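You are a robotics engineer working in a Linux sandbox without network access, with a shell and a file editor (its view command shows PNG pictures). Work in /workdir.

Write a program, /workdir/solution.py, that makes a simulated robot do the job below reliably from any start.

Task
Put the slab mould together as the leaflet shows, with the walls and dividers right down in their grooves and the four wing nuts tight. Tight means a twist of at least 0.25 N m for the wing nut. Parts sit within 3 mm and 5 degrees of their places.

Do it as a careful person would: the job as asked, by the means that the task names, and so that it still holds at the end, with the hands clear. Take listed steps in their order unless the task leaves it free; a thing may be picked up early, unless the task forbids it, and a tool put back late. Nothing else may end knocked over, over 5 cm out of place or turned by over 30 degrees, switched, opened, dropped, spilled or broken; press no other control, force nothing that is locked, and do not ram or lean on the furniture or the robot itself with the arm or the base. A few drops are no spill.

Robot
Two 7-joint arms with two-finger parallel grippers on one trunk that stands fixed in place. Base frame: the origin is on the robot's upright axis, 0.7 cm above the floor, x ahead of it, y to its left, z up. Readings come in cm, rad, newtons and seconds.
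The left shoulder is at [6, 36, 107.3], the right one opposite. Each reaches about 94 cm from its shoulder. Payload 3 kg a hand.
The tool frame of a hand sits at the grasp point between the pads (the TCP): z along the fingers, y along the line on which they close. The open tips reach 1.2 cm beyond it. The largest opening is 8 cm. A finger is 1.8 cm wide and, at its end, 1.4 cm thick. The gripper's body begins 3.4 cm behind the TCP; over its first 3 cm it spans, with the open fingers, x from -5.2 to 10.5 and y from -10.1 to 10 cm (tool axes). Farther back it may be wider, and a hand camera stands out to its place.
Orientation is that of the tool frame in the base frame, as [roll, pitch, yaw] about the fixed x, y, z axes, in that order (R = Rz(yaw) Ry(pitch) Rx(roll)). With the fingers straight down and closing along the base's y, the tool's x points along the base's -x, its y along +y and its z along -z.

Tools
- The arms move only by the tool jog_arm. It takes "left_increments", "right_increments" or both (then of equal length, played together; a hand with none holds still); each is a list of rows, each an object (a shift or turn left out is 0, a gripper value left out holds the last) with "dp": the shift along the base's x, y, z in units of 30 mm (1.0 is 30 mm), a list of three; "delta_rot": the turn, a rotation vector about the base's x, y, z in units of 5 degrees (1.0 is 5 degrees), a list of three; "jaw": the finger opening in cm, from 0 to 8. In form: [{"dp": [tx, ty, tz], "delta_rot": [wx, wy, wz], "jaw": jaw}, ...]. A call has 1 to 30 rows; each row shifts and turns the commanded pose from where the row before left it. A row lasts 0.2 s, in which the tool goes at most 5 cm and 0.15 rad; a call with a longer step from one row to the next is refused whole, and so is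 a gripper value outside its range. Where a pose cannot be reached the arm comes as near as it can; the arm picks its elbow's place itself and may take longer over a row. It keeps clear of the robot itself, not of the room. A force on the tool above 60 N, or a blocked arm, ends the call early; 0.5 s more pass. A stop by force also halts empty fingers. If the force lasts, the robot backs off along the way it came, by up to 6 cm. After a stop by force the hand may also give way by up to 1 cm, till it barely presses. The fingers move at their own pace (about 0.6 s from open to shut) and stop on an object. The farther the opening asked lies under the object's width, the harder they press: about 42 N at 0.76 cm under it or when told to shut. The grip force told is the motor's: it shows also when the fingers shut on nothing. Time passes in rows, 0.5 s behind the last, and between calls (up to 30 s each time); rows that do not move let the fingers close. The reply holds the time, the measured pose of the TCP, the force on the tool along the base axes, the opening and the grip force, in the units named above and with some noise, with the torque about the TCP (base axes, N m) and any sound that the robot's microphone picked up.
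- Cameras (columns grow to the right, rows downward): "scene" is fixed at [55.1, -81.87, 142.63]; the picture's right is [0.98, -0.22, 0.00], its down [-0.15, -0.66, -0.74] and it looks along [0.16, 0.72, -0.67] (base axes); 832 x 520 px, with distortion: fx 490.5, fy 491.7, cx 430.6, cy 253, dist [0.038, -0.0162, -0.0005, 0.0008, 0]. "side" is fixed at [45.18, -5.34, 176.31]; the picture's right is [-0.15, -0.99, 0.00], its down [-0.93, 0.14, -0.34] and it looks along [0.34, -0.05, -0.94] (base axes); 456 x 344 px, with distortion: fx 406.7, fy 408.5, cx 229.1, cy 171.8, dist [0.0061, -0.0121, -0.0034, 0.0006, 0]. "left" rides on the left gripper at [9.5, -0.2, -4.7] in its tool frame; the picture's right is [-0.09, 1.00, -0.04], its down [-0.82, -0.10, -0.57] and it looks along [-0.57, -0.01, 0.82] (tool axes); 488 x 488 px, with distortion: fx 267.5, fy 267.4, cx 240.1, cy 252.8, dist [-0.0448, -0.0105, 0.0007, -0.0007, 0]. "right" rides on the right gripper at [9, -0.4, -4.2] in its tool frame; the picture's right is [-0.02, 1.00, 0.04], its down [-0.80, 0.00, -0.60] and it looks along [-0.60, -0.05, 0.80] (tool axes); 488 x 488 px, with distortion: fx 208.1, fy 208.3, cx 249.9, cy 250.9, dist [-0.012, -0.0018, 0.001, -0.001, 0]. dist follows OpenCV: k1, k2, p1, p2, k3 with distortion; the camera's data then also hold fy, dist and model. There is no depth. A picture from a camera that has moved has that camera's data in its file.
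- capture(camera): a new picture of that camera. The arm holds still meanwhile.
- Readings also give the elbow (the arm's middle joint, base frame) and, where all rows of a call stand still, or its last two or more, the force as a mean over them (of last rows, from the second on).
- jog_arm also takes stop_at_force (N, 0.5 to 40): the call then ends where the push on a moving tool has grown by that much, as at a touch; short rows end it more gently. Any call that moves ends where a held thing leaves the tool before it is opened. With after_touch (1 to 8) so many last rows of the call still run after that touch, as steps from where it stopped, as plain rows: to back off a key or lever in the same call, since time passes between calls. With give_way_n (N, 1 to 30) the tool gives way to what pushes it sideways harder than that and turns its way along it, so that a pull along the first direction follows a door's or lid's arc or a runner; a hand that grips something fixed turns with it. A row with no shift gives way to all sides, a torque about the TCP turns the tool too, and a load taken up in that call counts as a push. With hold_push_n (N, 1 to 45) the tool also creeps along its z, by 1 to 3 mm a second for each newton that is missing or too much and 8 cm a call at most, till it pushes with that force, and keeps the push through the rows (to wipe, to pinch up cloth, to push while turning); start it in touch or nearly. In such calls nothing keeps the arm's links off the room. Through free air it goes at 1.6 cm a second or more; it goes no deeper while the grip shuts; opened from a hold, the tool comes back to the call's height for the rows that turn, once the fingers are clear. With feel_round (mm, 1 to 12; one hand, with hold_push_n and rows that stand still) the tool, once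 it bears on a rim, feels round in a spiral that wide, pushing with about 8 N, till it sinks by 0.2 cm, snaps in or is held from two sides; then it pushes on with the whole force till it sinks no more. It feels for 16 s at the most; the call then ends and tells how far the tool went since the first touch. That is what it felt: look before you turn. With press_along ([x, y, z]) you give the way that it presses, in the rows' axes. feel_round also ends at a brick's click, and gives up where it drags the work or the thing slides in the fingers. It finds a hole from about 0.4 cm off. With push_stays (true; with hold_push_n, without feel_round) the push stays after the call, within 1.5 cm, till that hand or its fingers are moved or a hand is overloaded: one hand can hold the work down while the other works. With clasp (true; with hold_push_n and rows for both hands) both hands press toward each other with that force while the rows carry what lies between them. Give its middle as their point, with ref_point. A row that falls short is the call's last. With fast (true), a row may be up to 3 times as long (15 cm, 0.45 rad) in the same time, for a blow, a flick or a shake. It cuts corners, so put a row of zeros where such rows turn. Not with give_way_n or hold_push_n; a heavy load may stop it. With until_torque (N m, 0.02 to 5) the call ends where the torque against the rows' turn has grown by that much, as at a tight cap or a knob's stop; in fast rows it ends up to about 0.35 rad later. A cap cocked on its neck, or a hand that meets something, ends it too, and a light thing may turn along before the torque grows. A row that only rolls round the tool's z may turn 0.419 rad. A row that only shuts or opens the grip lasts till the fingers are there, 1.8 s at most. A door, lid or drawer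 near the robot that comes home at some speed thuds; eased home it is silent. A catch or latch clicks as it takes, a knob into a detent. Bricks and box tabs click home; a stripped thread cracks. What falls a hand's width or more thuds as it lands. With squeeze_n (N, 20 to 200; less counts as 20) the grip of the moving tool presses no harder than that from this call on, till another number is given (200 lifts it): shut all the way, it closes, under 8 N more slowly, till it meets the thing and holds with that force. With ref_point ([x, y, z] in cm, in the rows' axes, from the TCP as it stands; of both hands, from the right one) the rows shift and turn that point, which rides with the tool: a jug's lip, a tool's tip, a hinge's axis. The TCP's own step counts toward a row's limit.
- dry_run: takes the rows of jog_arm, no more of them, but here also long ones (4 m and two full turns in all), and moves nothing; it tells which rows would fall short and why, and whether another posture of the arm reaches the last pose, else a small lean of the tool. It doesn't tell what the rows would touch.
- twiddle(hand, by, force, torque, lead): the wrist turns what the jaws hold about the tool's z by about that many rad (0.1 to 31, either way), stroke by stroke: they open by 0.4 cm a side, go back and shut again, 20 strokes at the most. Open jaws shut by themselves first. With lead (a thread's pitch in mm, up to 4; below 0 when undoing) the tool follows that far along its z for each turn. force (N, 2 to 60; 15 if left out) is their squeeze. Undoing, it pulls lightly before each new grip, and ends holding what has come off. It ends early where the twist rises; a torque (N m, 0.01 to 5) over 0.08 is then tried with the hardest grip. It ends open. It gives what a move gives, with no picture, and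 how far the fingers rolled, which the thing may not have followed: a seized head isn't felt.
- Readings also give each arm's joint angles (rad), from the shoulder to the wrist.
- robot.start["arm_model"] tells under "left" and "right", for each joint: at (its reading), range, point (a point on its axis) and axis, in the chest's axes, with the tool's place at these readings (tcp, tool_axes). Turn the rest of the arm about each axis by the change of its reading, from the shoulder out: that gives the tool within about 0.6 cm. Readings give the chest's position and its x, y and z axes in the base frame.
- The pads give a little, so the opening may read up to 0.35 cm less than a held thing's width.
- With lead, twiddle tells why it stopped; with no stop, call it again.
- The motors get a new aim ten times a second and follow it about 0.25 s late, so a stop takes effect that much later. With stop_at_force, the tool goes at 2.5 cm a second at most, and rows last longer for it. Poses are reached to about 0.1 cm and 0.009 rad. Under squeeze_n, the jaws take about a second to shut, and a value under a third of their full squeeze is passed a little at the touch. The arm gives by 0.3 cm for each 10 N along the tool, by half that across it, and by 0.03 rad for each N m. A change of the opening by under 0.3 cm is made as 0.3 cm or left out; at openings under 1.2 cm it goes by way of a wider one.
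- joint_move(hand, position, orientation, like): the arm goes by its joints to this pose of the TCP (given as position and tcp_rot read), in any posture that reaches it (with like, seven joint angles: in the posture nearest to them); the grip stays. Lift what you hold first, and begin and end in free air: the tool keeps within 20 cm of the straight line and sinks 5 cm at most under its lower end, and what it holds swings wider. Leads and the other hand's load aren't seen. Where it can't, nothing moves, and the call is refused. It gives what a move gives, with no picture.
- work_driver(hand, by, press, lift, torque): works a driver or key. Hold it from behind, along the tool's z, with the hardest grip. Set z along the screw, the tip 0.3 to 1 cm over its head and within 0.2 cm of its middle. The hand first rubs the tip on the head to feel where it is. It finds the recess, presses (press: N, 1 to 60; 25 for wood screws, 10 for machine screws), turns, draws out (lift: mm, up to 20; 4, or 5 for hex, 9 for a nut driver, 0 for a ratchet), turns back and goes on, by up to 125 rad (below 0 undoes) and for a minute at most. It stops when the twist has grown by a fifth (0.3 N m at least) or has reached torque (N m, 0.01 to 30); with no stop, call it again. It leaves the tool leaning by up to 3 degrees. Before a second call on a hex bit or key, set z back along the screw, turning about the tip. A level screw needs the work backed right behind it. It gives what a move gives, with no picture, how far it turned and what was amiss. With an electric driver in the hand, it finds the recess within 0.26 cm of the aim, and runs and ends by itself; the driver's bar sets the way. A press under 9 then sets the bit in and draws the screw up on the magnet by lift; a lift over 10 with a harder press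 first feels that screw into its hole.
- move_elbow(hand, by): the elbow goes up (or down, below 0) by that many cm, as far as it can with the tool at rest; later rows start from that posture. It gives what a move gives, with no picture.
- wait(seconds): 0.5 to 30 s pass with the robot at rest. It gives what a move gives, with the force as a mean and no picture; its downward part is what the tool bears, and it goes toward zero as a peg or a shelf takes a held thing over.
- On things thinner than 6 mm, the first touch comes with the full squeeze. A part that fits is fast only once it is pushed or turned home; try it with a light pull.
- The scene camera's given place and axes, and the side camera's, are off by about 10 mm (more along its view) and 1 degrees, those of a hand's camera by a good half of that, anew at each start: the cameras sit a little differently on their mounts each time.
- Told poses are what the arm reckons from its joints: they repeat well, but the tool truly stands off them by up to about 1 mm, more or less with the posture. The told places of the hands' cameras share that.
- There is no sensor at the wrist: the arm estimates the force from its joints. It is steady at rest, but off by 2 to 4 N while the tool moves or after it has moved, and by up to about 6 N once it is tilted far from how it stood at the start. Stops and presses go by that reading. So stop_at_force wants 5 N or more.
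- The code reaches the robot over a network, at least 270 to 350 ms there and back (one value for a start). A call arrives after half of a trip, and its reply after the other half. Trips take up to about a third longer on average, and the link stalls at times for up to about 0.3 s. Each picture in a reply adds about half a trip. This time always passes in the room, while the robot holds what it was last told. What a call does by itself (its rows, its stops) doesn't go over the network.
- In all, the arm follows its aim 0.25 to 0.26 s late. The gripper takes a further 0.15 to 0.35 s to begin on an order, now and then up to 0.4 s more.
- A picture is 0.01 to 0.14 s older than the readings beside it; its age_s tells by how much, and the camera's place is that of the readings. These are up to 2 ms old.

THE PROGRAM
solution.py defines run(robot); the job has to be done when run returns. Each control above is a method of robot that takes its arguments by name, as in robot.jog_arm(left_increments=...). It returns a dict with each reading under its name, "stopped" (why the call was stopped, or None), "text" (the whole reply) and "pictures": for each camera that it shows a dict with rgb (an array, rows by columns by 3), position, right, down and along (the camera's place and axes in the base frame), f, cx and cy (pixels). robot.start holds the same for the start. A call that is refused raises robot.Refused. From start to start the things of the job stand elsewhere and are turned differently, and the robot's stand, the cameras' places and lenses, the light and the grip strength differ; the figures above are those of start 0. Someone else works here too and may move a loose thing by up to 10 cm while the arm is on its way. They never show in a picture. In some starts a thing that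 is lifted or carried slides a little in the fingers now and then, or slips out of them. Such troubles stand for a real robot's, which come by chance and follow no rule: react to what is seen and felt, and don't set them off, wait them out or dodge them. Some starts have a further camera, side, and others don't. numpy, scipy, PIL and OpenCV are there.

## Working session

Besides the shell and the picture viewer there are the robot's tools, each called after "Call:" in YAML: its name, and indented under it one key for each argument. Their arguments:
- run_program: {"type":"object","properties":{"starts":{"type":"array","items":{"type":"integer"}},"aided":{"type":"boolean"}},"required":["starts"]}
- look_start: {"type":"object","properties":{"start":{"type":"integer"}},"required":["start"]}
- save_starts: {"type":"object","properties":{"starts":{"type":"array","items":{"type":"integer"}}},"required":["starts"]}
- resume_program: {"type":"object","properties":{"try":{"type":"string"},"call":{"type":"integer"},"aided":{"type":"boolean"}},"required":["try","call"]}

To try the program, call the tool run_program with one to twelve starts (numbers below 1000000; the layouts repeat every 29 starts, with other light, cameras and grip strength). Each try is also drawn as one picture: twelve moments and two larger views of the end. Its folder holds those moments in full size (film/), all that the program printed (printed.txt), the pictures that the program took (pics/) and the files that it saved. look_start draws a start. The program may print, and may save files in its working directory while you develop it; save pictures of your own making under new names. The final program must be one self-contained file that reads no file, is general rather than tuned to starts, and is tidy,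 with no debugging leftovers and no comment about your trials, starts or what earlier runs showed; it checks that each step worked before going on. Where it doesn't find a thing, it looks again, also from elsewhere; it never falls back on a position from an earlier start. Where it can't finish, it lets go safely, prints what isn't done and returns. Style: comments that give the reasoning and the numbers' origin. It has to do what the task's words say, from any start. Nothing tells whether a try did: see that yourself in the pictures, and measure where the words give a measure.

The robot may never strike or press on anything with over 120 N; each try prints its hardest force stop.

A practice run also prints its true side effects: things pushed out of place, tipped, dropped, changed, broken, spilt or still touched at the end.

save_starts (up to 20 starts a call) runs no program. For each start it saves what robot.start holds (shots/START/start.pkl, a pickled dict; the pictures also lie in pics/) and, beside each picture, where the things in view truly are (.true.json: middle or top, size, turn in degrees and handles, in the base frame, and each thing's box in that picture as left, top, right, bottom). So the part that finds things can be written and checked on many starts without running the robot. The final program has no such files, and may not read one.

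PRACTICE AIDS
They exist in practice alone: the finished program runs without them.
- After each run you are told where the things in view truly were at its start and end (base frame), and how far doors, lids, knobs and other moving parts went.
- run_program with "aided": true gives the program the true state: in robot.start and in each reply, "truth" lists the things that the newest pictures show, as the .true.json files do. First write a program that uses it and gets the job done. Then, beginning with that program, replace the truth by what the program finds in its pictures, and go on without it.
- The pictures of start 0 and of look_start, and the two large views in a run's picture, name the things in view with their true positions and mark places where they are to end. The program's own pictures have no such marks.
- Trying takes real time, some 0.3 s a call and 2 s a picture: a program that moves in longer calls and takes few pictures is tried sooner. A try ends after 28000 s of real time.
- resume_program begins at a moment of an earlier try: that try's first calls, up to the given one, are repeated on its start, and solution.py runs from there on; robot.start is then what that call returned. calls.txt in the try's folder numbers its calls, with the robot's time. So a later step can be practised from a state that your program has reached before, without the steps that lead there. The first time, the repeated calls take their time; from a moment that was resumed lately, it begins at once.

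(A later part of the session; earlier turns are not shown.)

```bash
cd /workdir && grep "RESULT\|touch\|TROUBLE\|Error" runs/023_start22/log.txt | cut -c1-220; echo; tail -5 runs/023_start24/log.txt | cut -c1-250; wc -l src/*.py; cat dev/x5.py
```

```text
 192.5   touch 0.04 [ 0.1 -1.6 -1. ] 3.29
 202.7 RESULT 0 33 0.81 1.00 [0.01 0.62 0.91]
 219.4   touch -0.15 [-1.4 -0.7 -1. ] 3.29
 229.4 RESULT 0 38 0.81 1.00 [0.12 0.76 0.87]
 245.6   touch -0.11 [-2.2 -0.5 -0.6] 3.29
 255.5 RESULT 0 44 0.48 1.00 [ 0.   -1.03  0.96]
 259.2 TROUBLE the wing nut has moved
 314.4   touch -0.07 [-1.4 -0.8 -1.8] 3.29
 324.6 RESULT 1 33 0.80 1.00 [0.09 1.39 0.92]
 341.7   touch -0.07 [-1.5 -0.6 -0.5] 3.29
 351.9 RESULT 1 38 0.80 1.00 [0.04 1.42 0.88]
 369.0   touch -0.07 [-1.3 -1.1 -1.6] 3.29
 379.0 RESULT 1 44 0.83 -0.42 [ 0.08 -0.76  0.35]
AttributeError: 'NoneType' object has no attribute 'part'

  File "solution.py", line 2183, in experiment
    J.inspect(arm,plan.part); part=plan.part; yaw=heading(plan.goal[:3,0]); spot=plan.goal[:3,3]-1.25*Z
                  ^^^^^^^^^
AttributeError: 'NoneType' object has no attribute 'part'

   100 src/a_geom.py
   166 src/b1_shapes.py
   211 src/b2_view.py
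   338 src/b3_search.py
   246 src/c_arm.py
   239 src/d_scene.py
   287 src/e_handling.py
   506 src/f_job.py
  2093 total
def experiment(J):
    J.persist(J.survey, lambda: J.surveyed, 3); arm=J.arms[0]; done=[]
    for variant in range(3):
      try:
        nuts=[b for b in J.loose if b.kind=='wing nut' and b.pose[2,2]>.9]
        spots=[s for s in J.free_spots(arm,nuts[0]) if s[0][2]<J.bench.height+.1]
        plan=None
        for n in nuts:
            goals=[(0.05*k,pose(sp+1.25*Z,turn((yaw-90)*Z)@turn(-50*X))) for k,(sp,yaw) in enumerate(spots)]
            plan=plan or J.plan(n,[arm],goals,lambda g: g[2,2]<-.999 and abs(g[0,1])>.99)
        J.inspect(arm,plan.part); part=plan.part; yaw=heading(plan.goal[:3,0]); spot=plan.goal[:3,3]-1.25*Z
        for tip in (33,38,44,50):
            J.pick(plan._replace(part=part))
            R=turn(yaw*Z)@turn(-tip*X); goal=pose(spot-(part.shape.corners@R[2]).min()*Z,R)
            J.carry(arm,shifted(goal,2*Z)); left=arm.lower(3.8,.25,5.)
            way=-unit(R[:,2]*(1,1,0))
            if variant==1: arm.slide(shifted(arm.aim,.7*way),.1)
            if variant==2: arm.slide(shifted(arm.aim,.9*way),.06,hold_push_n=15,squeeze_n=20); arm.aim=arm.pose
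            log('  touch',left-1.8,arm.read('ft_force'),arm.opening)
            J.release(arm); arm.grip(6,squeeze_n=200)
            vs=J.look_at(arm,[(spot,heading(-arm.pose[:3,0])+w,d,18) for w,d in ((0,85),(0,55))])
            old=pose(spot+Z,turn(yaw*Z)); part,m=fit_nut(part,spot+Z+.5*way,vs,J.things())
            log('RESULT',variant,tip,m,part.pose[2,2],part.centre-spot)
            if part.pose[:3,0]@old[:3,0]<0 and part.pose[2,2]>.9: part.pose=part.pose@HALF_TURN
            J.loose.append(part)
            if part.pose[2,2]<.9: break
      except Trouble as e: log('TROUBLE',e); J.recover()
```

```bash
cd /workdir && cat src/e_handling.py
```

```text
# --------------------------------------------------------------------------
# Picking up and setting down
# --------------------------------------------------------------------------

# `grasp` is the tool's pose in the part's frame, `goal` the pose the part is to get.
Plan = collections.namedtuple("Plan", "cost arm part grasp opening goal")


def tip_depth(lean):
    """How far below the TCP the leaning fingertips end, with 0.2 to spare."""
    return 1.4 * np.cos(np.radians(lean)) + 0.95 * abs(np.sin(np.radians(lean)))


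def slab_grasps(part, height):
    reach = part.shape.size[0] / 2 - 0.6
    flat = height < 2.5   # far-leaning pads would hold it by a corner only
    leans = (0, -10, 10, -20, 20) + (() if flat else (-28, 28, -36, -44))
    for offset, yaw, lean, depth in itertools.product(np.linspace(-reach, reach, 2 * int(reach / 1.2) + 1), (0, 180),
                                                      leans, (1.2,) if flat else (1.2, 0.3)):
        yield (0.3 * abs(offset) + 0.08 * offset ** 2 + (0.2 if flat else 0.08) * abs(lean) + (depth < 1),
               hand_pose((offset, 0, max(height - depth, tip_depth(lean))), yaw, lean))


def nut_grasps(lying):
    for quarter in range(0, 360, 90):
        by_tips = quarter % 180 > 0
        for off in (0, -15, 15, -30, 30):
            for lean in (0, 10, 15, -15, -30) + ((21, 26, 31, -40, -48, -55) if lying and by_tips and not off else ()):
                yield 0.2 * abs(lean) + 0.15 * abs(off), hand_pose(tip_depth(lean) * Z, quarter + off, lean)
        # At a board's edge one finger stops on the board. Along the bore the pads still
        # get the top of the hub; for the wings' tips the hand is canted.
        for aside, off in itertools.product((0, -0.6, 0.6) if lying else (), (0, -15, 15)):
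            for rise, cant in [(0, 0)] + ([(0.75, -10), (0.75, 10)] if by_tips else [(BOARD, 0)]):
                tool = hand_pose((tip_depth(0) + rise) * Z, quarter + off) @ pose(aside * X, turn(cant * X))
                yield 6 * (rise > 0) + 8 * abs(aside) + 0.15 * abs(off) + 0.4 * abs(cant), tool


def grasps(part):
    """Grasps from above as (cost, grasp), the plainest first."""
    if part.kind == "wing nut":   # aimed at the middle of the wings' outer edges
        centre, tools = apply(part.pose, 0.3 * Z), nut_grasps(part.pose[2, 2] < 0.5)
    else:
        centre, tools = part.centre, slab_grasps(part, np.ptp(part.corners[:, 2]))
    foot = inverse(part.pose) @ pose((*centre[:2], part.corners[:, 2].min()), turn(heading(part.pose[:3, 0]) * Z))
    return sorted(((cost, foot @ tool) for cost, tool in tools), key=lambda g: g[0])


def span(part, grasp):
    """The opening at which the pads meet the part."""
    return 2 * abs(apply(inverse(grasp), part.shape.corners)[:, 1]).max()


def strain(arm, tool):
    """A cost that grows as the arm nears full stretch or a roll stop; infinite out of reach."""
    if not (arm.reaches(tool) and arm.reaches(shifted(tool, 9 * Z))):
        return np.inf
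    spare, _, roll = arm.posture(tool)[:3]
    return max(0.0, 3.0 - spare) + max(0.0, abs(roll - arm.roll_range.mean()) - 100) / 50


def by_wing_tips(grasp):
    """Whether a grasp on a nut that lies on its side can stand it up: the pads close
    square to the bore, and the hand does not come from the foot's side."""
    return abs(grasp[2, 1]) < 0.1 and grasp[2, 2] < 0.1


@contextlib.contextmanager
def supposing(part, other_pose):
    true_pose, part.pose = part.pose, other_pose
    try:
        yield
    finally:
        part.pose = true_pose


class Handler(Scene):
    """Plans and does the moves that bring a part from one place to another."""

    def hand_gap(self, arm, tool, opening, part):
        """Room around the fingers at this pose. The bulk of the hand, whose
        place is less sure, needs 0.5 more, and 2 from what it can't rise above."""
        fingers, *bulk = gripper(tool, opening)
        things = self.things(but=[part])
        tall = [thing for thing in things if thing.kind in ("room", "leaflet")]
        return min(fingers.gap(things), *(min(b.gap(things, 1.5) - 0.5, b.gap(tall, 3) - 2) for b in bulk),
                   *(thing.outside(arm.balls(tool)).min() - LINK_RADIUS - 1.6 * (thing in tall) for thing in things))

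    def plan(self, part, arms, goals, allowed=lambda grasp: True, useful=lambda: True):
        """The cheapest way to bring the part to one of the (cost, pose) goals, or None.
        `useful` is asked with the part at a goal, and tells if the work can go on from there."""
        @functools.lru_cache(maxsize=None)
        def leads_on(k):
            with supposing(part, goals[k][1]):
                return useful()

        best = Plan(np.inf, *[None] * 5)
        for (cost, grasp), arm in itertools.product(grasps(part), arms):
            tool = part.pose @ grasp
            if cost >= best.cost or not allowed(grasp):
                continue
            cost += strain(arm, tool)
            if cost >= best.cost or min(b.gap([part]) for b in gripper(tool, 8)[1:]) < 0.4:
                continue
            # Share the free room between the fingers' insides and outsides.
            play = next((p for p in (0.7, 0.45, 0.3, 0.2, 0.12) if cost + 1.2 / p < best.cost
                         and self.hand_gap(arm, tool, span(part, grasp) + 2 * p, part) >= min(p, 0.3) - 0.05), None)
            if play is None:
                continue
            cost, opening = cost + 1.2 / play, span(part, grasp) + 2 * play
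            for total, k in sorted((cost + extra + strain(arm, goal @ grasp), k) for k, (extra, goal) in enumerate(goals)
                                   if cost + extra < best.cost):
                if total < best.cost and self.hand_gap(arm, goals[k][1] @ grasp, opening, part) > 0 and leads_on(k):
                    best = Plan(total, arm, part, grasp, opening, goals[k][1])
        return best if best.arm else None

    def pick(self, plan):
        arm, part = plan.arm, plan.part
        tool = part.pose @ plan.grasp
        log('pick',arm.name,part.kind,pp(tool),'off',plan.grasp[:3,3],'open',plan.opening,'cost',plan.cost) #D
        rise = part.corners[:, 2].max() + 2.5 - tool[2, 3]
        self.travel(arm, shifted(tool, rise * Z), plan.opening)
        arm.settle(shifted(tool, rise * Z))
        # Someone may have moved the part while the hand was on its way.
        there = colour_share(part, [arm.look()], self.things(), unseen=1.0)
        log('  there',there,'opening',arm.opening) #D
        if there < 0.4:
            self.loose.remove(part)
            raise Trouble(f"the {part.kind} has moved")
        left = arm.lower(rise)
        if left > 0.3:
            raise Trouble(f"the fingers met something above the {part.kind}")
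        if np.ptp(part.corners[:, 2]) < 1.8 and abs(part.pose[2, 2]) < 0.5:
            # What lies on its side is gripped very low: find the support by touch.
            arm.lower(0.5 + BOARD, 0.1, 5.0)
            arm.lift(0.06)
        arm.grip(0.0)
        log('  left',left,'grip',arm.opening,'span',span(part,plan.grasp),'dz',arm.pose[2,3]-tool[2,3],arm.read('ft_force')) #D
        # The pads give, so the opening reads up to 0.35 under the true width.
        width = span(part, plan.grasp)
        if not (0.6 if part.kind == "wing nut" else max(0.15, width - 0.4)) < arm.opening < width + 0.25:
            arm.grip(plan.opening)
            raise Trouble(f"the fingers missed the {part.kind}")
        self.loose.remove(part)
        # Closing centres the part and lines it up; along the pads it stays as it stood.
        held = inverse(plan.grasp)
        held[[0, 2], 3] = (inverse(arm.pose) @ part.pose)[[0, 2], 3]
        arm.load, arm.load_width, arm.load_origin = part.at(held), arm.opening, part.pose

    def check_load(self, arm):
        if arm.opening < max(0.12, arm.load_width - 0.5):
            kind, arm.load = arm.load.kind, None
            raise Trouble(f"the {kind} slipped out of the fingers")

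    def carry(self, arm, goal):
        self.travel(arm, goal @ inverse(arm.load.pose))
        self.check_load(arm)

    def release(self, arm):
        """Let go of the load and rise clear of it; returns it where it was left."""
        part, arm.load = arm.load.at(arm.pose @ arm.load.pose), None
        arm.grip(min(8.0, arm.opening + 1.2))
        arm.lift(part.corners[:, 2].max() + 3 - arm.pose[2, 3])
        return part

    def set_down(self, arm, goal):
        self.carry(arm, shifted(goal, 2 * Z))
        left = arm.lower(3.8, 0.25, 5.0)
        log('  set down',pp(arm.pose),'left',left-1.8,arm.read('ft_force')) #D
        arm.lift(0.05)
        part = self.release(arm)
        if part.pose[2, 2] > 0.8:   # it rocks onto its foot
            foot = apply(part.pose, part.shape.low * Z) * (1, 1, 0) + part.at(goal).corners[:, 2].min() * Z
            part.pose = pose(foot - part.shape.low * Z, turn(swing(part.pose[:3, 2], Z)) @ part.pose[:3, :3])
        self.loose.append(part)

    def free_spots(self, arm, part, avoid=()):
        """Plain, level patches on the table or a board with room for the part, as
        (point, yaw), the roomiest first. A nut's patch has room for a leaning hand too."""
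        across = arm.side * self.bench.axes[:, 1]
        near = self.bench.middle + (self.bench.inside(self.bench.middle) - 10).clip(None, 15) * -self.bench.axes[:, 0]
        views = self.look_at(arm, [(near + aside * across, 0, 70, 28) for aside in (18, 30, 42)])
        self.update(views)
        grid, found = Grid(near[:2] + 28 * across[:2], (18, 30), 0.5), []
        things = [b for b in self.things(but=[part]) if b.kind not in ("table", "board")] + list(avoid)
        patch = (Grid((3, 0), (5.2, 2.2), 0.5) if part.kind == "wing nut" else
                 Grid((0, 0), (part.shape.size[0] / 2 + 0.5, 2.2), 0.5)).points(0).reshape(-1, 3)
        for rise in (0, BOARD):
            cells = grid.points(self.bench.height + rise)
            plain = grid.agreed(grid.layers(views, "plain", cells[0, 0, 2], things), 0.4, least=1) > 0.5
            green = grid.agreed(grid.layers(views, "table", cells[0, 0, 2], things), 0.5, least=1) > 0.5
            plain &= (green == (rise == 0)) & (self.bench.inside(cells) > 1.5)
            spots = [s for s in cells[::3, ::3][plain[::3, ::3]] if strain(arm, hand_pose(s + 3 * (X + Z))) == 0]
            for spot, yaw in itertools.product(spots, range(0, 360, 30)):
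                if grid.lookup(plain, spot + patch @ turn(yaw * Z).T).all():
                    along = spot + 0.5 * Z + np.outer(np.linspace(-0.5, 0.5, 9), turn(yaw * Z) @ (part.shape.size * X))
                    room = min(b.outside(along).min() * (3 if b.kind == "wing nut" else 1) for b in things)
                    found += [(min(room, 12) - 0.05 * np.linalg.norm(spot - part.centre), spot, yaw)] * int(room > 2.5)
        spots = []
        for _, spot, yaw in sorted(found, key=lambda f: -f[0]):
            alike = [np.linalg.norm(spot - other) for other, other_yaw in spots if other_yaw == yaw]
            if len(alike) < 5 and min(alike, default=9) > 4:
                spots.append((spot, yaw))
        log('free spots',len(found),len(spots),spots[:2]) #D
        return spots

    def plan_aside(self, part, arm, spots, useful):
        """The plan that stands a part on one of the spots. Where a nut that lies on its
        side has no room for that, the plan lays it where it has."""
        lying = part.kind == "wing nut" and part.pose[2, 2] < 0.9

        def resting_at(spot, yaw, tip, roll=0):
            rotation = turn(yaw * Z) @ turn(tip * X) @ turn(roll * Z)
            return pose(spot - (part.shape.corners @ rotation[2]).min() * Z, rotation)

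        def goals(tips, yaws):
            roll = heading(part.pose[2, 1::-1]) if lying else 0
            return [(0.05 * rank + 0.07 * (tip - tips[0]) ** 2, resting_at(spot, spot_yaw + yaw, tip, roll))
                    for (rank, (spot, spot_yaw)), yaw, tip in itertools.product(enumerate(spots), yaws, tips)]

        def stand_up():
            # Near the table the hand can lean through 80 degrees at best, but a nut let
            # go about 30 degrees from upright rocks onto its foot (it topples at 42).
            return self.plan(part, [arm], goals((25, 30, 35), (-90,)), by_wing_tips)

        def stand_up_if_toppled():
            foot = np.r_[part.centre[:2], part.corners[:, 2].min()]
            with supposing(part, resting_at(foot, heading(part.pose[:3, 0]), TOPPLED)):
                return stand_up()

        if lying:
            as_it_lies = goals((angle_between(part.pose[:3, 2], Z),), (0, 90, 180, 270))
            return stand_up() or self.plan(part, [arm], as_it_lies, useful=stand_up_if_toppled)
        return self.plan(part, [arm], goals((0,), (0, 90) if part.kind == "wing nut" else (0,)), useful=useful)

    def move_aside(self, parts, avoid=(), useful=lambda part: True):
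        """Bring the first of these parts that can be moved to a place with room around it."""
        arm = self.nearest_arm(parts[0].centre)
        spots = self.free_spots(arm, parts[0], avoid)
        for part in parts:
            plan_now = functools.partial(self.plan_aside, part, arm, spots, functools.partial(useful, part))
            if part in self.loose and (part is parts[-1] or plan_now()):
                self.inspect(arm, part)
                plan = part in self.loose and plan_now()
                if plan:
                    log('aside',part.kind,'to',plan.goal[:3,3],plan.goal[2,:3],pp(plan.goal@plan.grasp)) #D
                    self.pick(plan)
                    self.set_down(arm, plan.goal)
            if part not in self.loose:   # moved, or seen elsewhere: plan afresh
                return
        raise Trouble(f"found no way to move the {parts[0].kind}")

    def shove(self, part, cost_after):
        """Push a standing slab along itself, so that its end juts out past a neighbour that
        stands too near for a finger. `cost_after` is asked with the part pushed, and is
        infinite where that does not help. Returns whether there was a way to."""
        low, options = part.corners[:, 2].min(), []
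        for way, distance in itertools.product((0, 180), (3.5, 6)):
            frame = pose((*part.centre[:2], low), turn((heading(part.pose[:3, 0]) + way) * Z))
            push = frame[:3, 0] * distance
            with supposing(part, shifted(part.pose, push)):
                cost = sum(3 if b.kind == "wing nut" else np.inf for b in self.things(but=[part]) if part.gap([b]) < 0.05)
                cost += cost_after() + distance if cost < np.inf and self.bench.inside(part.corners).min() > 0 else np.inf
            for arm, yaw, lean, aside in itertools.product(self.arms, (0, 90, 180, 270), (0, 20), (0, -0.5, 0.5, -1, 1)):
                half_depth, half_width = (1.5, 0.9) if yaw % 180 else (1.2, 1.4)   # of the shut fingertips
                start = frame @ hand_pose((-part.shape.size[0] / 2 - half_depth - 0.7, aside, 4.0), yaw, lean)
                tools = [shifted(start, along * frame[:3, 0]) for along in np.linspace(0, distance + 0.7, 4)]
                if cost < np.inf and abs(aside) < half_width - 0.3 and all(self.hand_gap(arm, t, 0, part) > 0.25 for t in tools):
                    options.append((cost + max(strain(arm, t) for t in tools) + abs(aside) + 0.1 * lean, arm, tools))
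        cost, arm, tools = min(options, key=lambda o: o[0], default=(np.inf, None, None))
        log('shove',part.kind,cost,cost<np.inf and (pp(tools[0]),(tools[-1]-tools[0])[:2,3])) #D
        if cost < np.inf:
            self.push_along(arm, part, tools[0], tools[-1])
        return cost < np.inf

    def push_along(self, arm, part, start, end):
        way = unit((end - start)[:3, 3])
        self.travel(arm, shifted(start, 5 * Z), 0)
        if arm.lower(5) < 0.3:
            arm.slide(end, 0.3, stop_at_force=10)
            part.pose = shifted(part.pose, max(0, apart(arm.pose, start)[0] - 0.7) * way)
            arm.slide(shifted(arm.aim, -0.7 * way))
        arm.lift(5)

    def nearest_arm(self, point):
        return min(self.arms, key=lambda arm: np.linalg.norm(point - arm.shoulder))
```

```bash
cd /workdir && cat src/f_job.py
```

```text
# --------------------------------------------------------------------------
# The assembly
# --------------------------------------------------------------------------

# The leaflet's steps in order. Each part's place in the mould as (x, y, z, yaw),
# with the walls' grooves facing inward, and how far it slides down into it.
WALL_TOP = 5.6 - GROOVE_DEPTH
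BAR_TOP = WALL_TOP + 1.3
STEPS = (("long wall", [(0, -8.25, WALL_TOP - 2.8, 0), (0, 8.25, WALL_TOP - 2.8, 180)], GROOVE_DEPTH),
         ("short wall", [(11.25, 0, WALL_TOP - 2.8, 90), (-11.25, 0, WALL_TOP - 2.8, -90)], 5.6),
         ("white divider", [(0, y, 2.45, 0) for y in (-2.617, 2.617)], WALL_TOP),
         ("blue divider", [(x, 0, 2.45, 90) for x in (-3.617, 3.617)], WALL_TOP),
         ("clamp bar", [(x, 0, WALL_TOP + 0.65, 90) for x in (-11.25, 11.25)], STUD_TOP - WALL_TOP),
         ("wing nut", [(x, y, BAR_TOP + 1.05, 0) for x, y in STUDS], STUD_TOP - BAR_TOP))
FREE_STROKES = 9     # of the 13 or so half turns, at 0.1 a turn, from a stud's tip to the bar
FAST, SLOW = 23, 8   # degrees a row, on a free thread and toward the end
WINGS_CLEAR = 4.8    # the wings, 3.6 across, have to pass between the open fingers
TIGHT = 0.45         # N m: the 0.25 asked for, with a margin for the arm's estimate of it
HALF_TURN = pose(rotation=turn(180 * Z))


class Job(Handler):
    def __init__(self, robot):
        super().__init__(robot)
        self.base_in_reach = False
        self.unchecked = []   # nuts on their studs that are not known to be tight

    def slots(self, kind):
        """The places for this kind of part that are still empty, in the mould's frame."""
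        places = next(places for name, places, _ in STEPS if name == kind)
        slots = [pose(np.multiply(place[:3], self.shapes[kind].scale), turn(place[3] * Z)) for place in places]
        return [slot for slot in slots if all(apart(slot, b.pose)[0] > 0.1 for b in self.placed)]

    def travel_in(self, kind):
        return next(depth for name, _, depth in STEPS if name == kind) * self.shapes[kind].scale

    # ---- Bringing the base within reach

    def overreach(self, base):
        """By how much the hardest of the empty places lies beyond easy reach."""
        worst = -np.inf
        for kind, arms, slot in self.duties:
            place, beyond = base @ slot, []
            for arm in arms:
                way = (place[:3, 3] - arm.shoulder)[:2]
                # Gripping a long part off its middle, or leaning along it, gains about 6.
                gain = 0 if kind == "wing nut" else 6 * abs(unit(way) @ place[:2, 0])
                beyond.append(np.linalg.norm(way) - gain - (arm.upper + arm.fore + arm.offset - 3))
            worst = max(worst, min(beyond))
        return worst

    def plan_pull(self):
        """Where to slide the base, and the parts that lie in its way."""
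        self.duties = [(kind, self.arms if kind == "wing nut" else
                        {self.nearest_arm(b.centre) for b in self.loose if b.kind == kind} or self.arms, slot)
                       for kind in KIT for slot in self.slots(kind)]
        start, shape = self.mould.pose, self.shapes["base"]
        rim = shape.points[shape.points[:, 2] < shape.low[2] + 0.01][::2] + 0.4 * Z

        def outline_gap(body, path):
            """Distance, seen from above, from the moving base to a body."""
            points = np.concatenate([apply(inverse(p), body.points) for p in path])
            return (abs(points[:, :2]) - shape.high[:2]).max(1).min()

        options = []
        for back, aside, spin in itertools.product(range(-2, 21), range(-12, 13, 2), range(-20, 21, 5)):
            goal = pose(start[:3, 3] + (-back, aside, 0), turn(spin * Z) @ start[:3, :3])
            # It may jut over the table's edge only so far that pressing a wall in can't tip it.
            jut = -self.bench.inside(apply(goal, np.array([11.25 * X, -11.25 * X, 8.25 * Y, -8.25 * Y]) * shape.scale)).min()
            if jut < 2.5:
                beyond = self.overreach(goal)
                options.append((max(0, beyond + 1) + 4 * max(0, beyond - 0.8) + 0.5 * max(0, jut + 2)
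                                + 0.03 * np.hypot(back, aside) + 0.02 * abs(spin), goal))
        best = (np.inf, start, [])
        for cost, goal in sorted(options, key=lambda o: o[0]):
            if cost >= best[0]:
                break
            path = [between(start, goal, share) for share in np.linspace(0.2, 1, 5)]
            for body in self.boards + [b for b in self.fixtures if b.kind == "leaflet"]:
                cost += 3 * max(0, min(0.7, outline_gap(body, [start])) - outline_gap(body, path))
            blocking = [b for b in self.loose if outline_gap(b, path) < min(0.5, outline_gap(b, [start]) - 0.1)]
            cost += sum({"wing nut": 1.0, "clamp bar": 2.5}.get(b.kind, 8.0) for b in blocking)
            # The hand will need room between the finished mould and the nuts.
            cost += sum(0.03 * max(0, 5 - outline_gap(b, [goal]).clip(0)) ** 2 for b in self.loose if b.kind == "wing nut")
            if cost < best[0]:
                best = (cost, goal, blocking)
        log('pull',start[:2,3],'->',best[1][:2,3],'spin',apart(start,best[1])[1],'cost',best[0],'beyond',self.overreach(best[1]),'inside',self.bench.inside(best[1][:3,3]),[b.kind for b in best[2]]) #D
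        return best[1:]

    def pull_base(self):
        """Slide the base nearer by its two front studs, one in each hand."""
        goal, blocking = self.plan_pull()
        if apart(self.mould.pose, goal)[0] < 2.5 and self.overreach(self.mould.pose) < max(0.5, self.overreach(goal) + 0.5):
            self.base_in_reach = True
            return
        if blocking:
            self.move_aside(blocking[:1], [self.mould.at(between(self.mould.pose, goal, share)) for share in (0.5, 1)])
            return
        left, right = self.arms
        start = self.mould.pose
        self.locate_mould(self.look_at(right, [(self.mould.centre, yaw, 55, 27) for yaw in (0, 70)]))
        if apart(start, self.mould.pose)[0] > 1:
            return
        start = self.mould.pose
        studs = apply(start, np.array([(x, y, STUD_TOP) for x, y in STUDS]) * self.shapes["base"].scale)
        studs = sorted(sorted(studs, key=lambda s: s[0])[:2], key=lambda s: -s[1])
        yaw = heading(studs[1] - studs[0])
        holds = {left: hand_pose(studs[0] - 2.6 * Z, yaw), right: hand_pose(studs[1] - 2.6 * Z, yaw + 180)}
        for arm in (right, left):
            self.travel(arm, shifted(holds[arm], 6 * Z), 2.5)
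        for arm in self.arms:
            if arm.lower(6, 0.5) > 0.3:
                raise Trouble("the fingers met something above a stud")
        for arm in self.arms:
            arm.grip(0.0)
        if all(0.25 < arm.opening < 0.9 for arm in self.arms):
            motions = [between(start, goal, k / 25) @ inverse(start) for k in range(1, 26)]
            rows = {arm.name + "_increments": arm.rows([motion @ arm.aim for motion in motions]) for arm in self.arms}
            # It slides with under 10 N; much more means that it has run into something.
            left.readings.update(self.robot.jog_arm(**rows, stop_at_force=20))
            log('pulled',left.readings['stopped'],[a.read('ft_force') for a in self.arms]) #D
            ends = [arm.pose[:3, 3] for arm in self.arms]
            spin = turn((heading(ends[1] - ends[0]) - yaw) * Z)
            self.mould.pose = pose((np.mean(ends, 0) - spin @ np.mean(studs, 0)) * (1, 1, 0), spin) @ start
        for arm in self.arms:
            arm.aim = arm.pose
            arm.grip(2.5)
        for arm in self.arms:
            arm.lift(6)
        self.park(right)
        self.locate_mould(self.look_at(left, [(self.mould.centre, yaw, 55, 27) for yaw in (-90, -20)]))
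        self.base_in_reach = apart(self.mould.pose, goal)[0] < 1.5

    # ---- Walls, dividers and bars

    def vantage(self, arm, goal, highest):
        """The pose from which the other hand best sees what the holding hand's camera,
        which looks along the load, can't: how the load has slid and tipped in the grip."""
        watcher, depth = arm.other, self.travel_in(arm.load.kind)
        part = arm.load.at(shifted(goal, (depth - 0.5) * Z))
        tools = [shifted(goal, rise * Z) @ inverse(arm.load.pose) for rise in (depth, 0, highest + 1)]
        best, least = None, np.inf
        for yaw, dip in itertools.product(range(0, 360, 15), (22, 36, 50)):
            for distance in (21, 24, 27, 30, 34, 39):
                tool = watcher.watching(part.centre - 1.5 * Z, yaw, dip, distance)
                if (watcher.reaches(tool, 1.5) and all(watcher.room(tool, t) > 4 for t in tools)
                        and self.clearance(watcher, tool, 8) >= 2):
                    points, _, _, gradients = watcher.imagine(tool, tools[0]).edges(part, self.things())
                    levers = leverage(part.pose, points, gradients)[:, [0, 2, 4]]
                    # What counts is the doubt at the part's ends, where a degree is about 0.2 cm.
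                    doubt = np.diag(np.linalg.inv(levers.T @ levers + np.eye(3))) @ (1, 1, 0.2 ** 2)
                    if doubt < least:
                        best, least = tool, doubt
                    break
        if best is None:
            raise Trouble("the other hand finds no place to watch from")
        log('vantage',pp(best),least**.5) #D
        return best

    def measure(self, arm, part):
        """Where a part in or under the hand is, from both hands' cameras. The mould is
        fitted in the same pictures, so that the arms' and cameras' own errors cancel."""
        views = near, far = arm.look(), arm.other.look()
        self.locate_mould([far], [part])
        seen_from_afar = self.mould.pose
        hunt(self.mould, [near], self.loose + [part], (0.1, 0.1, 0.07, 0, 0, 0.2))
        far.told = self.mould.pose @ inverse(seen_from_afar) @ far.told
        refine({self.mould: (0.1, 0.1, 0.05, 0, 0, 0.3)}, views, self.loose + [part], trim=CAMERA_ERROR)
        # Between flat pads a part can only slide and swivel; a large slip has to prove itself.
        fits = []
        for slip, handicap in ((0.1, 0.0), (0.6, 0.06)):
            fit = part.at(part.pose)
            hunt(fit, views, self.things(), (slip, 0.04, slip, 0, 10 * slip, 0))
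            refine({fit: (0.2, 0.05, 0.2, 0.02, 1, 0.1)}, views, self.things(), reaches=(3, 2, 2))
            fits.append((edge_share(fit, views, self.things()) - handicap, fit))
        share, fit = max(fits, key=lambda f: f[0])
        _d=inverse(part.pose)@fit.pose; log('   in hand',_d[:3,3],rotvec_of(_d[:3,:3]),'shares',[round(float(f[0]),2) for f in fits],'arms',self.mould.centre-seen_from_afar[:3,3],'views',[v.index for v in views]); NOTES.setdefault('fits',[]).append(([(v.index,v.trim,v.told) for v in views],part.kind,fit.pose,self.mould.pose,[(b.kind,b.pose) for b in self.placed],part.pose)) #D
        if share < 0.3:
            raise Trouble(f"can't make out the {part.kind}")
        return fit

    def measure_load(self, arm, slot):
        """The load's pose in its slot's frame."""
        self.check_load(arm)
        part = self.measure(arm, arm.load.at(arm.pose @ arm.load.pose))
        slip = inverse(arm.pose @ arm.load.pose) @ part.pose
        arm.load.pose = nudged(arm.load.pose, np.r_[slip[:3, 3] * (1, 0, 1), rotvec_of(slip[:3, :3]) * Y])
        arm.aim = arm.pose
        return inverse(self.mould.pose @ slot) @ part.pose

    def insert(self, arm, slot):
        """Line the load up over its slot, work it in and press it home."""
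        kind, depth = arm.load.kind, self.travel_in(arm.load.kind)
        ends = np.outer((-0.5, 0.5), arm.load.shape.size * X)

        def tool_at(height):
            """The tool's pose that holds the load square and this far above its seat."""
            seat = self.mould.pose @ slot
            return seat @ pose(height * Z) @ inverse(seat @ offset) @ arm.pose

        # Till the mould has been seen again the load stays above its studs.
        over_studs = self.shapes["base"].high[2] + 1.2 - arm.load.at(slot).corners[:, 2].min()
        vantage = self.vantage(arm, self.mould.pose @ slot, over_studs)
        if self.way(arm.other, arm.other.pose, vantage, 8, True):
            self.travel(arm.other, vantage, 8)
        self.carry(arm, shifted(self.mould.pose @ slot, over_studs * Z))
        self.travel(arm.other, vantage, 8)
        for width in (0.15, 0.22, 0.3):
            for _ in range(4):
                offset = self.measure_load(arm, slot)
                log('  hover error',offset[:3,3]-(depth+.6)*Z,rotvec_of(offset[:3,:3])) #D
                if abs(apply(offset, ends) - ends - (depth + 0.6) * Z).max() < 0.3:
                    break
                arm.slide(tool_at(depth + 0.6), 0.5, stop_at_force=10)
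            # An end that catches on the rim swivels the part under less force than
            # the arm can feel, so the cameras check that both ends have entered.
            for sweep in (width, 1.4 * width, 1.4 * width):
                entry = tool_at(depth - 0.2)
                arm.slide(shifted(entry, max(0, arm.aim[2, 3] - entry[2, 3] - 0.4) * Z), 0.3, stop_at_force=20)
                arm.wiggle(entry, self.mould.pose @ slot, sweep, min(0.5, depth - 0.2), stop_at_force=25)
                _f=arm.read('ft_force') #D
                offset = self.measure_load(arm, slot)
                sunk = depth - apply(offset, ends)[:, 2]
                log('  entered',sunk,'off',offset[:2,3],rotvec_of(offset[:3,:3]),_f) #D
                if sunk.min() > 0.3:
                    break
            home = tool_at(0)
            if sunk.min() > 0.3 and self.press_home(arm, home, self.mould.pose @ slot):
                break
            arm.lift(home[2, 3] + depth + 0.8 - arm.aim[2, 3])
        else:
            raise Trouble(f"the {kind} does not go in")
        part = self.measure(arm, self.release(arm).at(self.mould.pose @ slot))
        _d=inverse(self.mould.pose@slot)@part.pose; log('  SEATED',kind,_d[:3,3],rotvec_of(_d[:3,:3])) #D
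        if abs(apply(inverse(self.mould.pose @ slot) @ part.pose, ends) - ends).max() > 0.3:
            self.loose.append(part)
            raise Trouble(f"the {kind} is not in its place")
        self.add_to_mould(kind, slot)

    def press_home(self, arm, home, seat):
        """Push an entered part down, easing it past whatever stops it on the way
        (the dividers' slots meet at half depth). Returns whether it got right down."""
        for sweep, push in ((0.12, 8), (0.2, 8), (0.28, 12), (0.2, 20)):
            arm.slide(shifted(home, (arm.aim[2, 3] - home[2, 3]) * Z), stop_at_force=20)
            arm.lower(arm.aim[2, 3] - home[2, 3] + 0.7, 0.3, push + 4)
            log('  pressed',arm.pose[2,3]-home[2,3],arm.read('ft_force')) #D
            if arm.pose[2, 3] - home[2, 3] < 0.2:
                return True
            arm.wiggle(arm.aim, seat, sweep, 0, hold_push_n=push)
            arm.aim = arm.pose
            log('  eased',arm.pose[2,3]-home[2,3],arm.read('ft_force')) #D
        return arm.pose[2, 3] - home[2, 3] < 0.2

    def fit_slab(self, kind):
        """Put in one more wall, divider or bar."""
        turns = [pose()] if "wall" in kind else [pose(), HALF_TURN]
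        slots = [slot @ half for slot in self.slots(kind) for half in turns]

        def plans(parts):
            """Each part's best plan for each place, costed with what that leaves to its twin."""
            table = {(part, k): self.plan(part, self.arms, [(0, self.mould.pose @ slot) for slot in slots[k:k + len(turns)]])
                     for part in parts for k in range(0, len(slots), len(turns))}
            log('plans',[(k,p and round(p.cost,1)) for (_,k),p in table.items()]) #D
            return [plan._replace(cost=plan.cost + 0.7 * min([twin.cost if twin else 30 for (other, j), twin in table.items()
                                                              if other is not part and j != k], default=0))
                    for (part, k), plan in table.items() if plan]

        def cost_alone(part, limit=np.inf):
            plan = self.plan(part, self.arms, [(0, self.mould.pose @ slot) for slot in slots])
            return plan.cost if plan and plan.cost < limit else np.inf

        parts = self.loose_parts(kind)
        plan = min(plans(parts), key=lambda p: p.cost, default=None)
        part = plan.part if plan else parts[0]
        self.inspect(plan.arm if plan else self.nearest_arm(part.centre), part)
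        if part not in self.loose:
            return
        plan = min((p for p in plans(self.loose_parts(kind)) if p.part is part), key=lambda p: p.cost, default=None)
        if kind != "clamp bar" and part.gap([b for b in self.loose if b is not part and b.kind != "wing nut"], 4) < 3:
            now = cost_alone(part)
            if now > 12 and self.shove(part, lambda: cost_alone(part, now - 2)):
                return
        if plan is None:
            self.regrip(part)
            return
        slot = min(slots, key=lambda s: sum(apart(self.mould.pose @ s, plan.goal)))
        self.pick(plan)
        self.insert(plan.arm, slot)

    def regrip(self, part):
        """Where no one grip suits both the part and its place, put it down on the way.
        The mould's floor, or for a bar the walls' tops, is level and in both hands' reach."""
        height, yaws = (WALL_TOP, (90, 270)) if part.kind == "clamp bar" else (0, (0, 180, 20, 200, -20, 160))
        goals = [self.mould.pose @ pose((x, 0, height * part.shape.scale + part.shape.size[2] / 2), turn(yaw * Z))
                 for x in (0, -1.5, 1.5) for yaw in yaws]
        goals = [(0.1 * rank, goal) for rank, goal in enumerate(goals)
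                 if part.at(shifted(goal, 0.6 * Z)).gap(self.things(but=[part])) > 0.5]
        plan = None if "divider" in part.kind else self.plan(part, self.arms, goals)
        if plan is None:
            self.move_aside([part])
        else:
            self.pick(plan)
            self.set_down(plan.arm, plan.goal)

    def loose_parts(self, kind):
        if self.missing() and not any(b.kind == kind for b in self.loose):
            self.search_table()
        parts = [b for b in self.loose if b.kind == kind]
        if not parts:
            raise Trouble(f"no {kind} is to be seen")
        return parts

    # ---- Wing nuts

    def wound_up(self, arm, at):
        """The hand over a point, rolled so that a half turn ends as far past mid-roll."""
        return hand_pose(at, heading(at - arm.shoulder) + arm.roll_range.mean() + 90)

    def circle(self, arm, at, opening=None):
        """Locate the mould from three sides while hovering at a point, and end wound up.
        Seen in the very posture of the job, the arm's own errors cancel."""
        self.travel(arm, self.wound_up(arm, at) @ HALF_TURN, opening)
        views = [arm.look()]
        for _ in range(2):
            arm.spin(-90)
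            views.append(arm.look())
        self.locate_mould(views)
        return views

    def start_nut(self, arm, slot):
        """Set the held nut on its stud and turn it till the thread holds it."""
        def over_stud(rise):
            """The tool's pose with the nut's foot this far above the stud's tip."""
            centre = (self.mould.pose @ slot)[:3, 3] + (self.travel_in("wing nut") + rise) * Z
            tool = self.wound_up(arm, centre)
            return shifted(tool, centre - apply(tool, arm.load.centre))

        views = self.circle(arm, over_stud(2.5)[:3, 3])
        self.check_load(arm)
        # The bar, which fills these pictures, has play; the stud itself has the last word.
        tip = apply(self.mould.pose, (*slot[:2, 3], self.shapes["base"].high[2]))
        stud = Body("stud", STUD_TIP, pose(tip))
        hunt(stud, views, [], (0.1, 0.1, 0.03, 0, 0, 0))
        refine({stud: (0.2, 0.2, 0.05, 0, 0, 0)}, views, [], trim=ARM_ERROR, reaches=(3, 2, 2))
        log('  stud',stud.centre-tip,edge_share(stud, views, [])) #D
        if edge_share(stud, views, []) > 0.45:
            self.mould.pose = shifted(self.mould.pose, (stud.centre - tip).clip(-0.25, 0.25) * (1, 1, 0))
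        for feel in (0, 0, 3, 5):
            arm.settle(over_stud(0.5))
            arm.lower(1.2, 0.15, 5.0)
            log('  on stud',arm.pose[2,3]-over_stud(0)[2,3],arm.read('ft_force')) #D
            if feel:
                arm.send([{}] * 2, hold_push_n=8, feel_round=feel)
                arm.aim = arm.pose
                log('  felt',arm.pose[:3,3]-over_stud(0)[:3,3],arm.readings['text'][-400:]) #D
            arm.spin(180, hold_push_n=6)
            arm.aim = pressed = arm.pose
            log('  turned',arm.pose[2,3]-over_stud(0)[2,3],arm.read('ft_force'),arm.read('wrist_torque'),arm.opening) #D
            # A nut whose thread has taken holds against a light pull.
            arm.slide(shifted(pressed, 0.6 * Z), 0.1, stop_at_force=12)
            log('  pulled',arm.pose[2,3]-pressed[2,3],arm.read('ft_force'),arm.opening) #D
            self.check_load(arm)
            if arm.pose[2, 3] - pressed[2, 3] < 0.4:
                return
            arm.lift(0.5)
            arm.spin(-180)
        raise Trouble("the nut does not take the thread")

    def nut_hold(self, arm, nut):
        """The pose that holds a nut on its stud by the hub, as near wound up as the wings
        allow, and the turn that is left from there. The fingertips stay 0.45 above the
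        bar, so that the same height serves from the first turn to the last."""
        on_stud = self.mould.pose @ nut.pose
        tool = self.wound_up(arm, on_stud[:3, 3] + (nut.shape.low[2] + 1.2 + 0.45) * Z)
        further = wrapped(2 * (heading(on_stud[:3, 0]) - heading(tool[:3, 0])), about=-60) / 2
        return pose(tool[:3, 3], turn(further * Z) @ tool[:3, :3]), 180 + further

    def let_go_of_nut(self, arm, nut):
        nut.pose = pose(nut.centre, turn(heading((inverse(self.mould.pose) @ arm.pose)[:3, 0]) * Z))
        arm.grip(WINGS_CLEAR)

    def screw(self, arm, nut, speeds, ease=0):
        """From open fingers round the nut, turn it by half turns, one for each of the speeds,
        till it is tight; then undo it by `ease`. Returns the turn and whether it got tight."""
        turned, tight = 0.0, False
        for speed in speeds:
            hold, angle = self.nut_hold(arm, nut)
            arm.spin(arm.posture(arm.aim)[2] - arm.posture(hold)[2])
            arm.settle(hold, 0.15)
            arm.grip(0.0)
            _w=arm.opening #D
            if not 0.9 < arm.opening < 1.8:
                arm.grip(WINGS_CLEAR)
                raise Trouble("the fingers missed the nut's hub")
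            tight = bool(arm.spin(angle, speed, until_torque=TIGHT))
            turned += arm.posture(hold)[2] - arm.posture(arm.pose)[2]
            log('  stroke',round(turned),'of',round(angle),arm.pose[:3,3]-hold[:3,3],_w,arm.opening,arm.read('ft_force'),arm.read('wrist_torque')) #D
            if tight and ease:
                arm.spin(-min(ease, arm.roll_range[1] - 10 - arm.posture(arm.aim)[2]), SLOW)
            self.let_go_of_nut(arm, nut)
            if tight:
                break
        arm.lift(4)
        return turned, tight

    def fit_nut(self):
        """Take one nut a step further: stand it up, pass it across, or screw it on."""
        def by_hub(grasp):
            return grasp[2, 2] < -0.999 and abs(grasp[0, 0]) > 0.95

        def on_studs(slots):
            return [(0, self.mould.pose @ slot @ pose(1.2 * Z, turn(yaw * Z))) for slot in slots for yaw in (0, 90, 180, 270)]

        def plan_for(nut):
            if nut.pose[2, 2] < 0.9:
                return None
            # Where no arm reaches both the nut and a stud, it changes hands on a clamp bar.
            bars = [(20, self.mould.pose @ b.pose @ pose((x, 0, (b.shape.size[2] + nut.shape.size[2]) / 2), turn(yaw * Z)))
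                    for b in self.placed if b.kind == "clamp bar" for x in (-4, 0, 4) for yaw in (0, 180)]
            bars = [(cost + sum(strain(arm, hand_pose(goal[:3, 3] + 4 * X)) for arm in self.arms), goal) for cost, goal in bars]
            return self.plan(nut, self.arms, on_studs(self.slots("wing nut")) + bars, by_hub)

        nuts = self.loose_parts("wing nut")
        plan = min(filter(None, map(plan_for, nuts)), key=lambda p: p.cost, default=None)
        if plan is None:
            self.move_aside(nuts, useful=plan_for)
            return
        self.inspect(plan.arm, plan.part)
        plan = plan_for(plan.part) if plan.part in self.loose else None
        if plan is None:
            return
        arm = plan.arm
        slot = min(self.slots("wing nut"), key=lambda s: apart(self.mould.pose @ s, plan.goal)[0])
        self.pick(plan)
        if apart(self.mould.pose @ slot, plan.goal)[0] > 3:
            self.set_down(arm, plan.goal)
            return
        self.park(arm.other)
        self.start_nut(arm, slot)
        arm.load, nut = None, self.add_to_mould("wing nut", slot)
        self.let_go_of_nut(arm, nut)
        self.unchecked.append(nut)
        # A bar juts over the walls, so a nut that is run right down levers the bar's other end
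        # up. The first nut stays a little high; the second is run down and eased off again.
        if any(abs(free[0, 3] - slot[0, 3]) < 1 for free in self.slots("wing nut")):
            self.screw(arm, nut, [FAST] * FREE_STROKES)
        else:
            self.screw(arm, nut, [FAST] * FREE_STROKES + [SLOW] * 8, ease=110)

    def tighten(self):
        """Tighten the nut whose turn it is. If it still turned far, parts may have
        settled under it, so all the nuts are tried once more."""
        nut = self.unchecked[0]
        arm = min(self.arms, key=lambda a: strain(a, self.nut_hold(a, nut)[0]) + 0.01 * apart(a.pose, self.mould.pose)[0])
        self.park(arm.other)
        self.circle(arm, self.nut_hold(arm, nut)[0][:3, 3] + 4 * Z, WINGS_CLEAR)
        hold = self.nut_hold(arm, nut)[0]
        arm.spin(arm.posture(arm.aim)[2] - arm.posture(hold)[2])
        arm.settle(shifted(hold, 4 * Z))
        if arm.lower(4) > 0.3:
            raise Trouble("the fingers met something above a nut")
        turned, tight = self.screw(arm, nut, [SLOW / 2] + [SLOW] * 11)
        log('NUT',nut.centre[:2].round(),arm.name,round(turned),tight) #D
        if not tight:
            raise Trouble("a nut turns without getting tight")
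        self.unchecked.remove(nut)
        if turned > 45:   # the pads alone slip by up to 25 degrees before they meet the wings
            self.unchecked += [b for b in self.placed if b.kind == "wing nut" and b not in self.unchecked]

    # ---- The whole job

    def recover(self):
        """After trouble: put down what is still held and rise clear."""
        for arm in self.arms:
            arm.aim = arm.pose
            if arm.load and arm.opening < max(0.12, arm.load_width - 0.5):
                arm.load = None
            if arm.load:
                self.park(arm.other)
                self.set_down(arm, arm.load_origin)

    def persist(self, step, done, tries):
        """Repeat a step till it is done, recovering from trouble on the way."""
        for _ in range(tries):
            if done():
                return
            try:
                checkpoint(self,getattr(step,'__name__',getattr(step,'args',''))) #D
                self.recover()
                step()
            except (Trouble, self.robot.Refused) as trouble:
                print("Trying again:", trouble)
                log('TROUBLE',trouble); self.troubles=getattr(self,'troubles',0)+1 #D
                if self.troubles>MAX_TROUBLES: raise RuntimeError('too many troubles') #D
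        if not done():
            raise Trouble("gave up after repeated tries")

    def assemble(self):
        self.persist(self.survey, lambda: self.surveyed, 3)
        self.persist(self.pull_base, lambda: self.base_in_reach, 10)
        for kind, places, _ in STEPS:
            step = self.fit_nut if kind == "wing nut" else functools.partial(self.fit_slab, kind)
            self.persist(step, lambda: not self.slots(kind), 7 * len(places))
        self.persist(self.tighten, lambda: not self.unchecked, 20)
```

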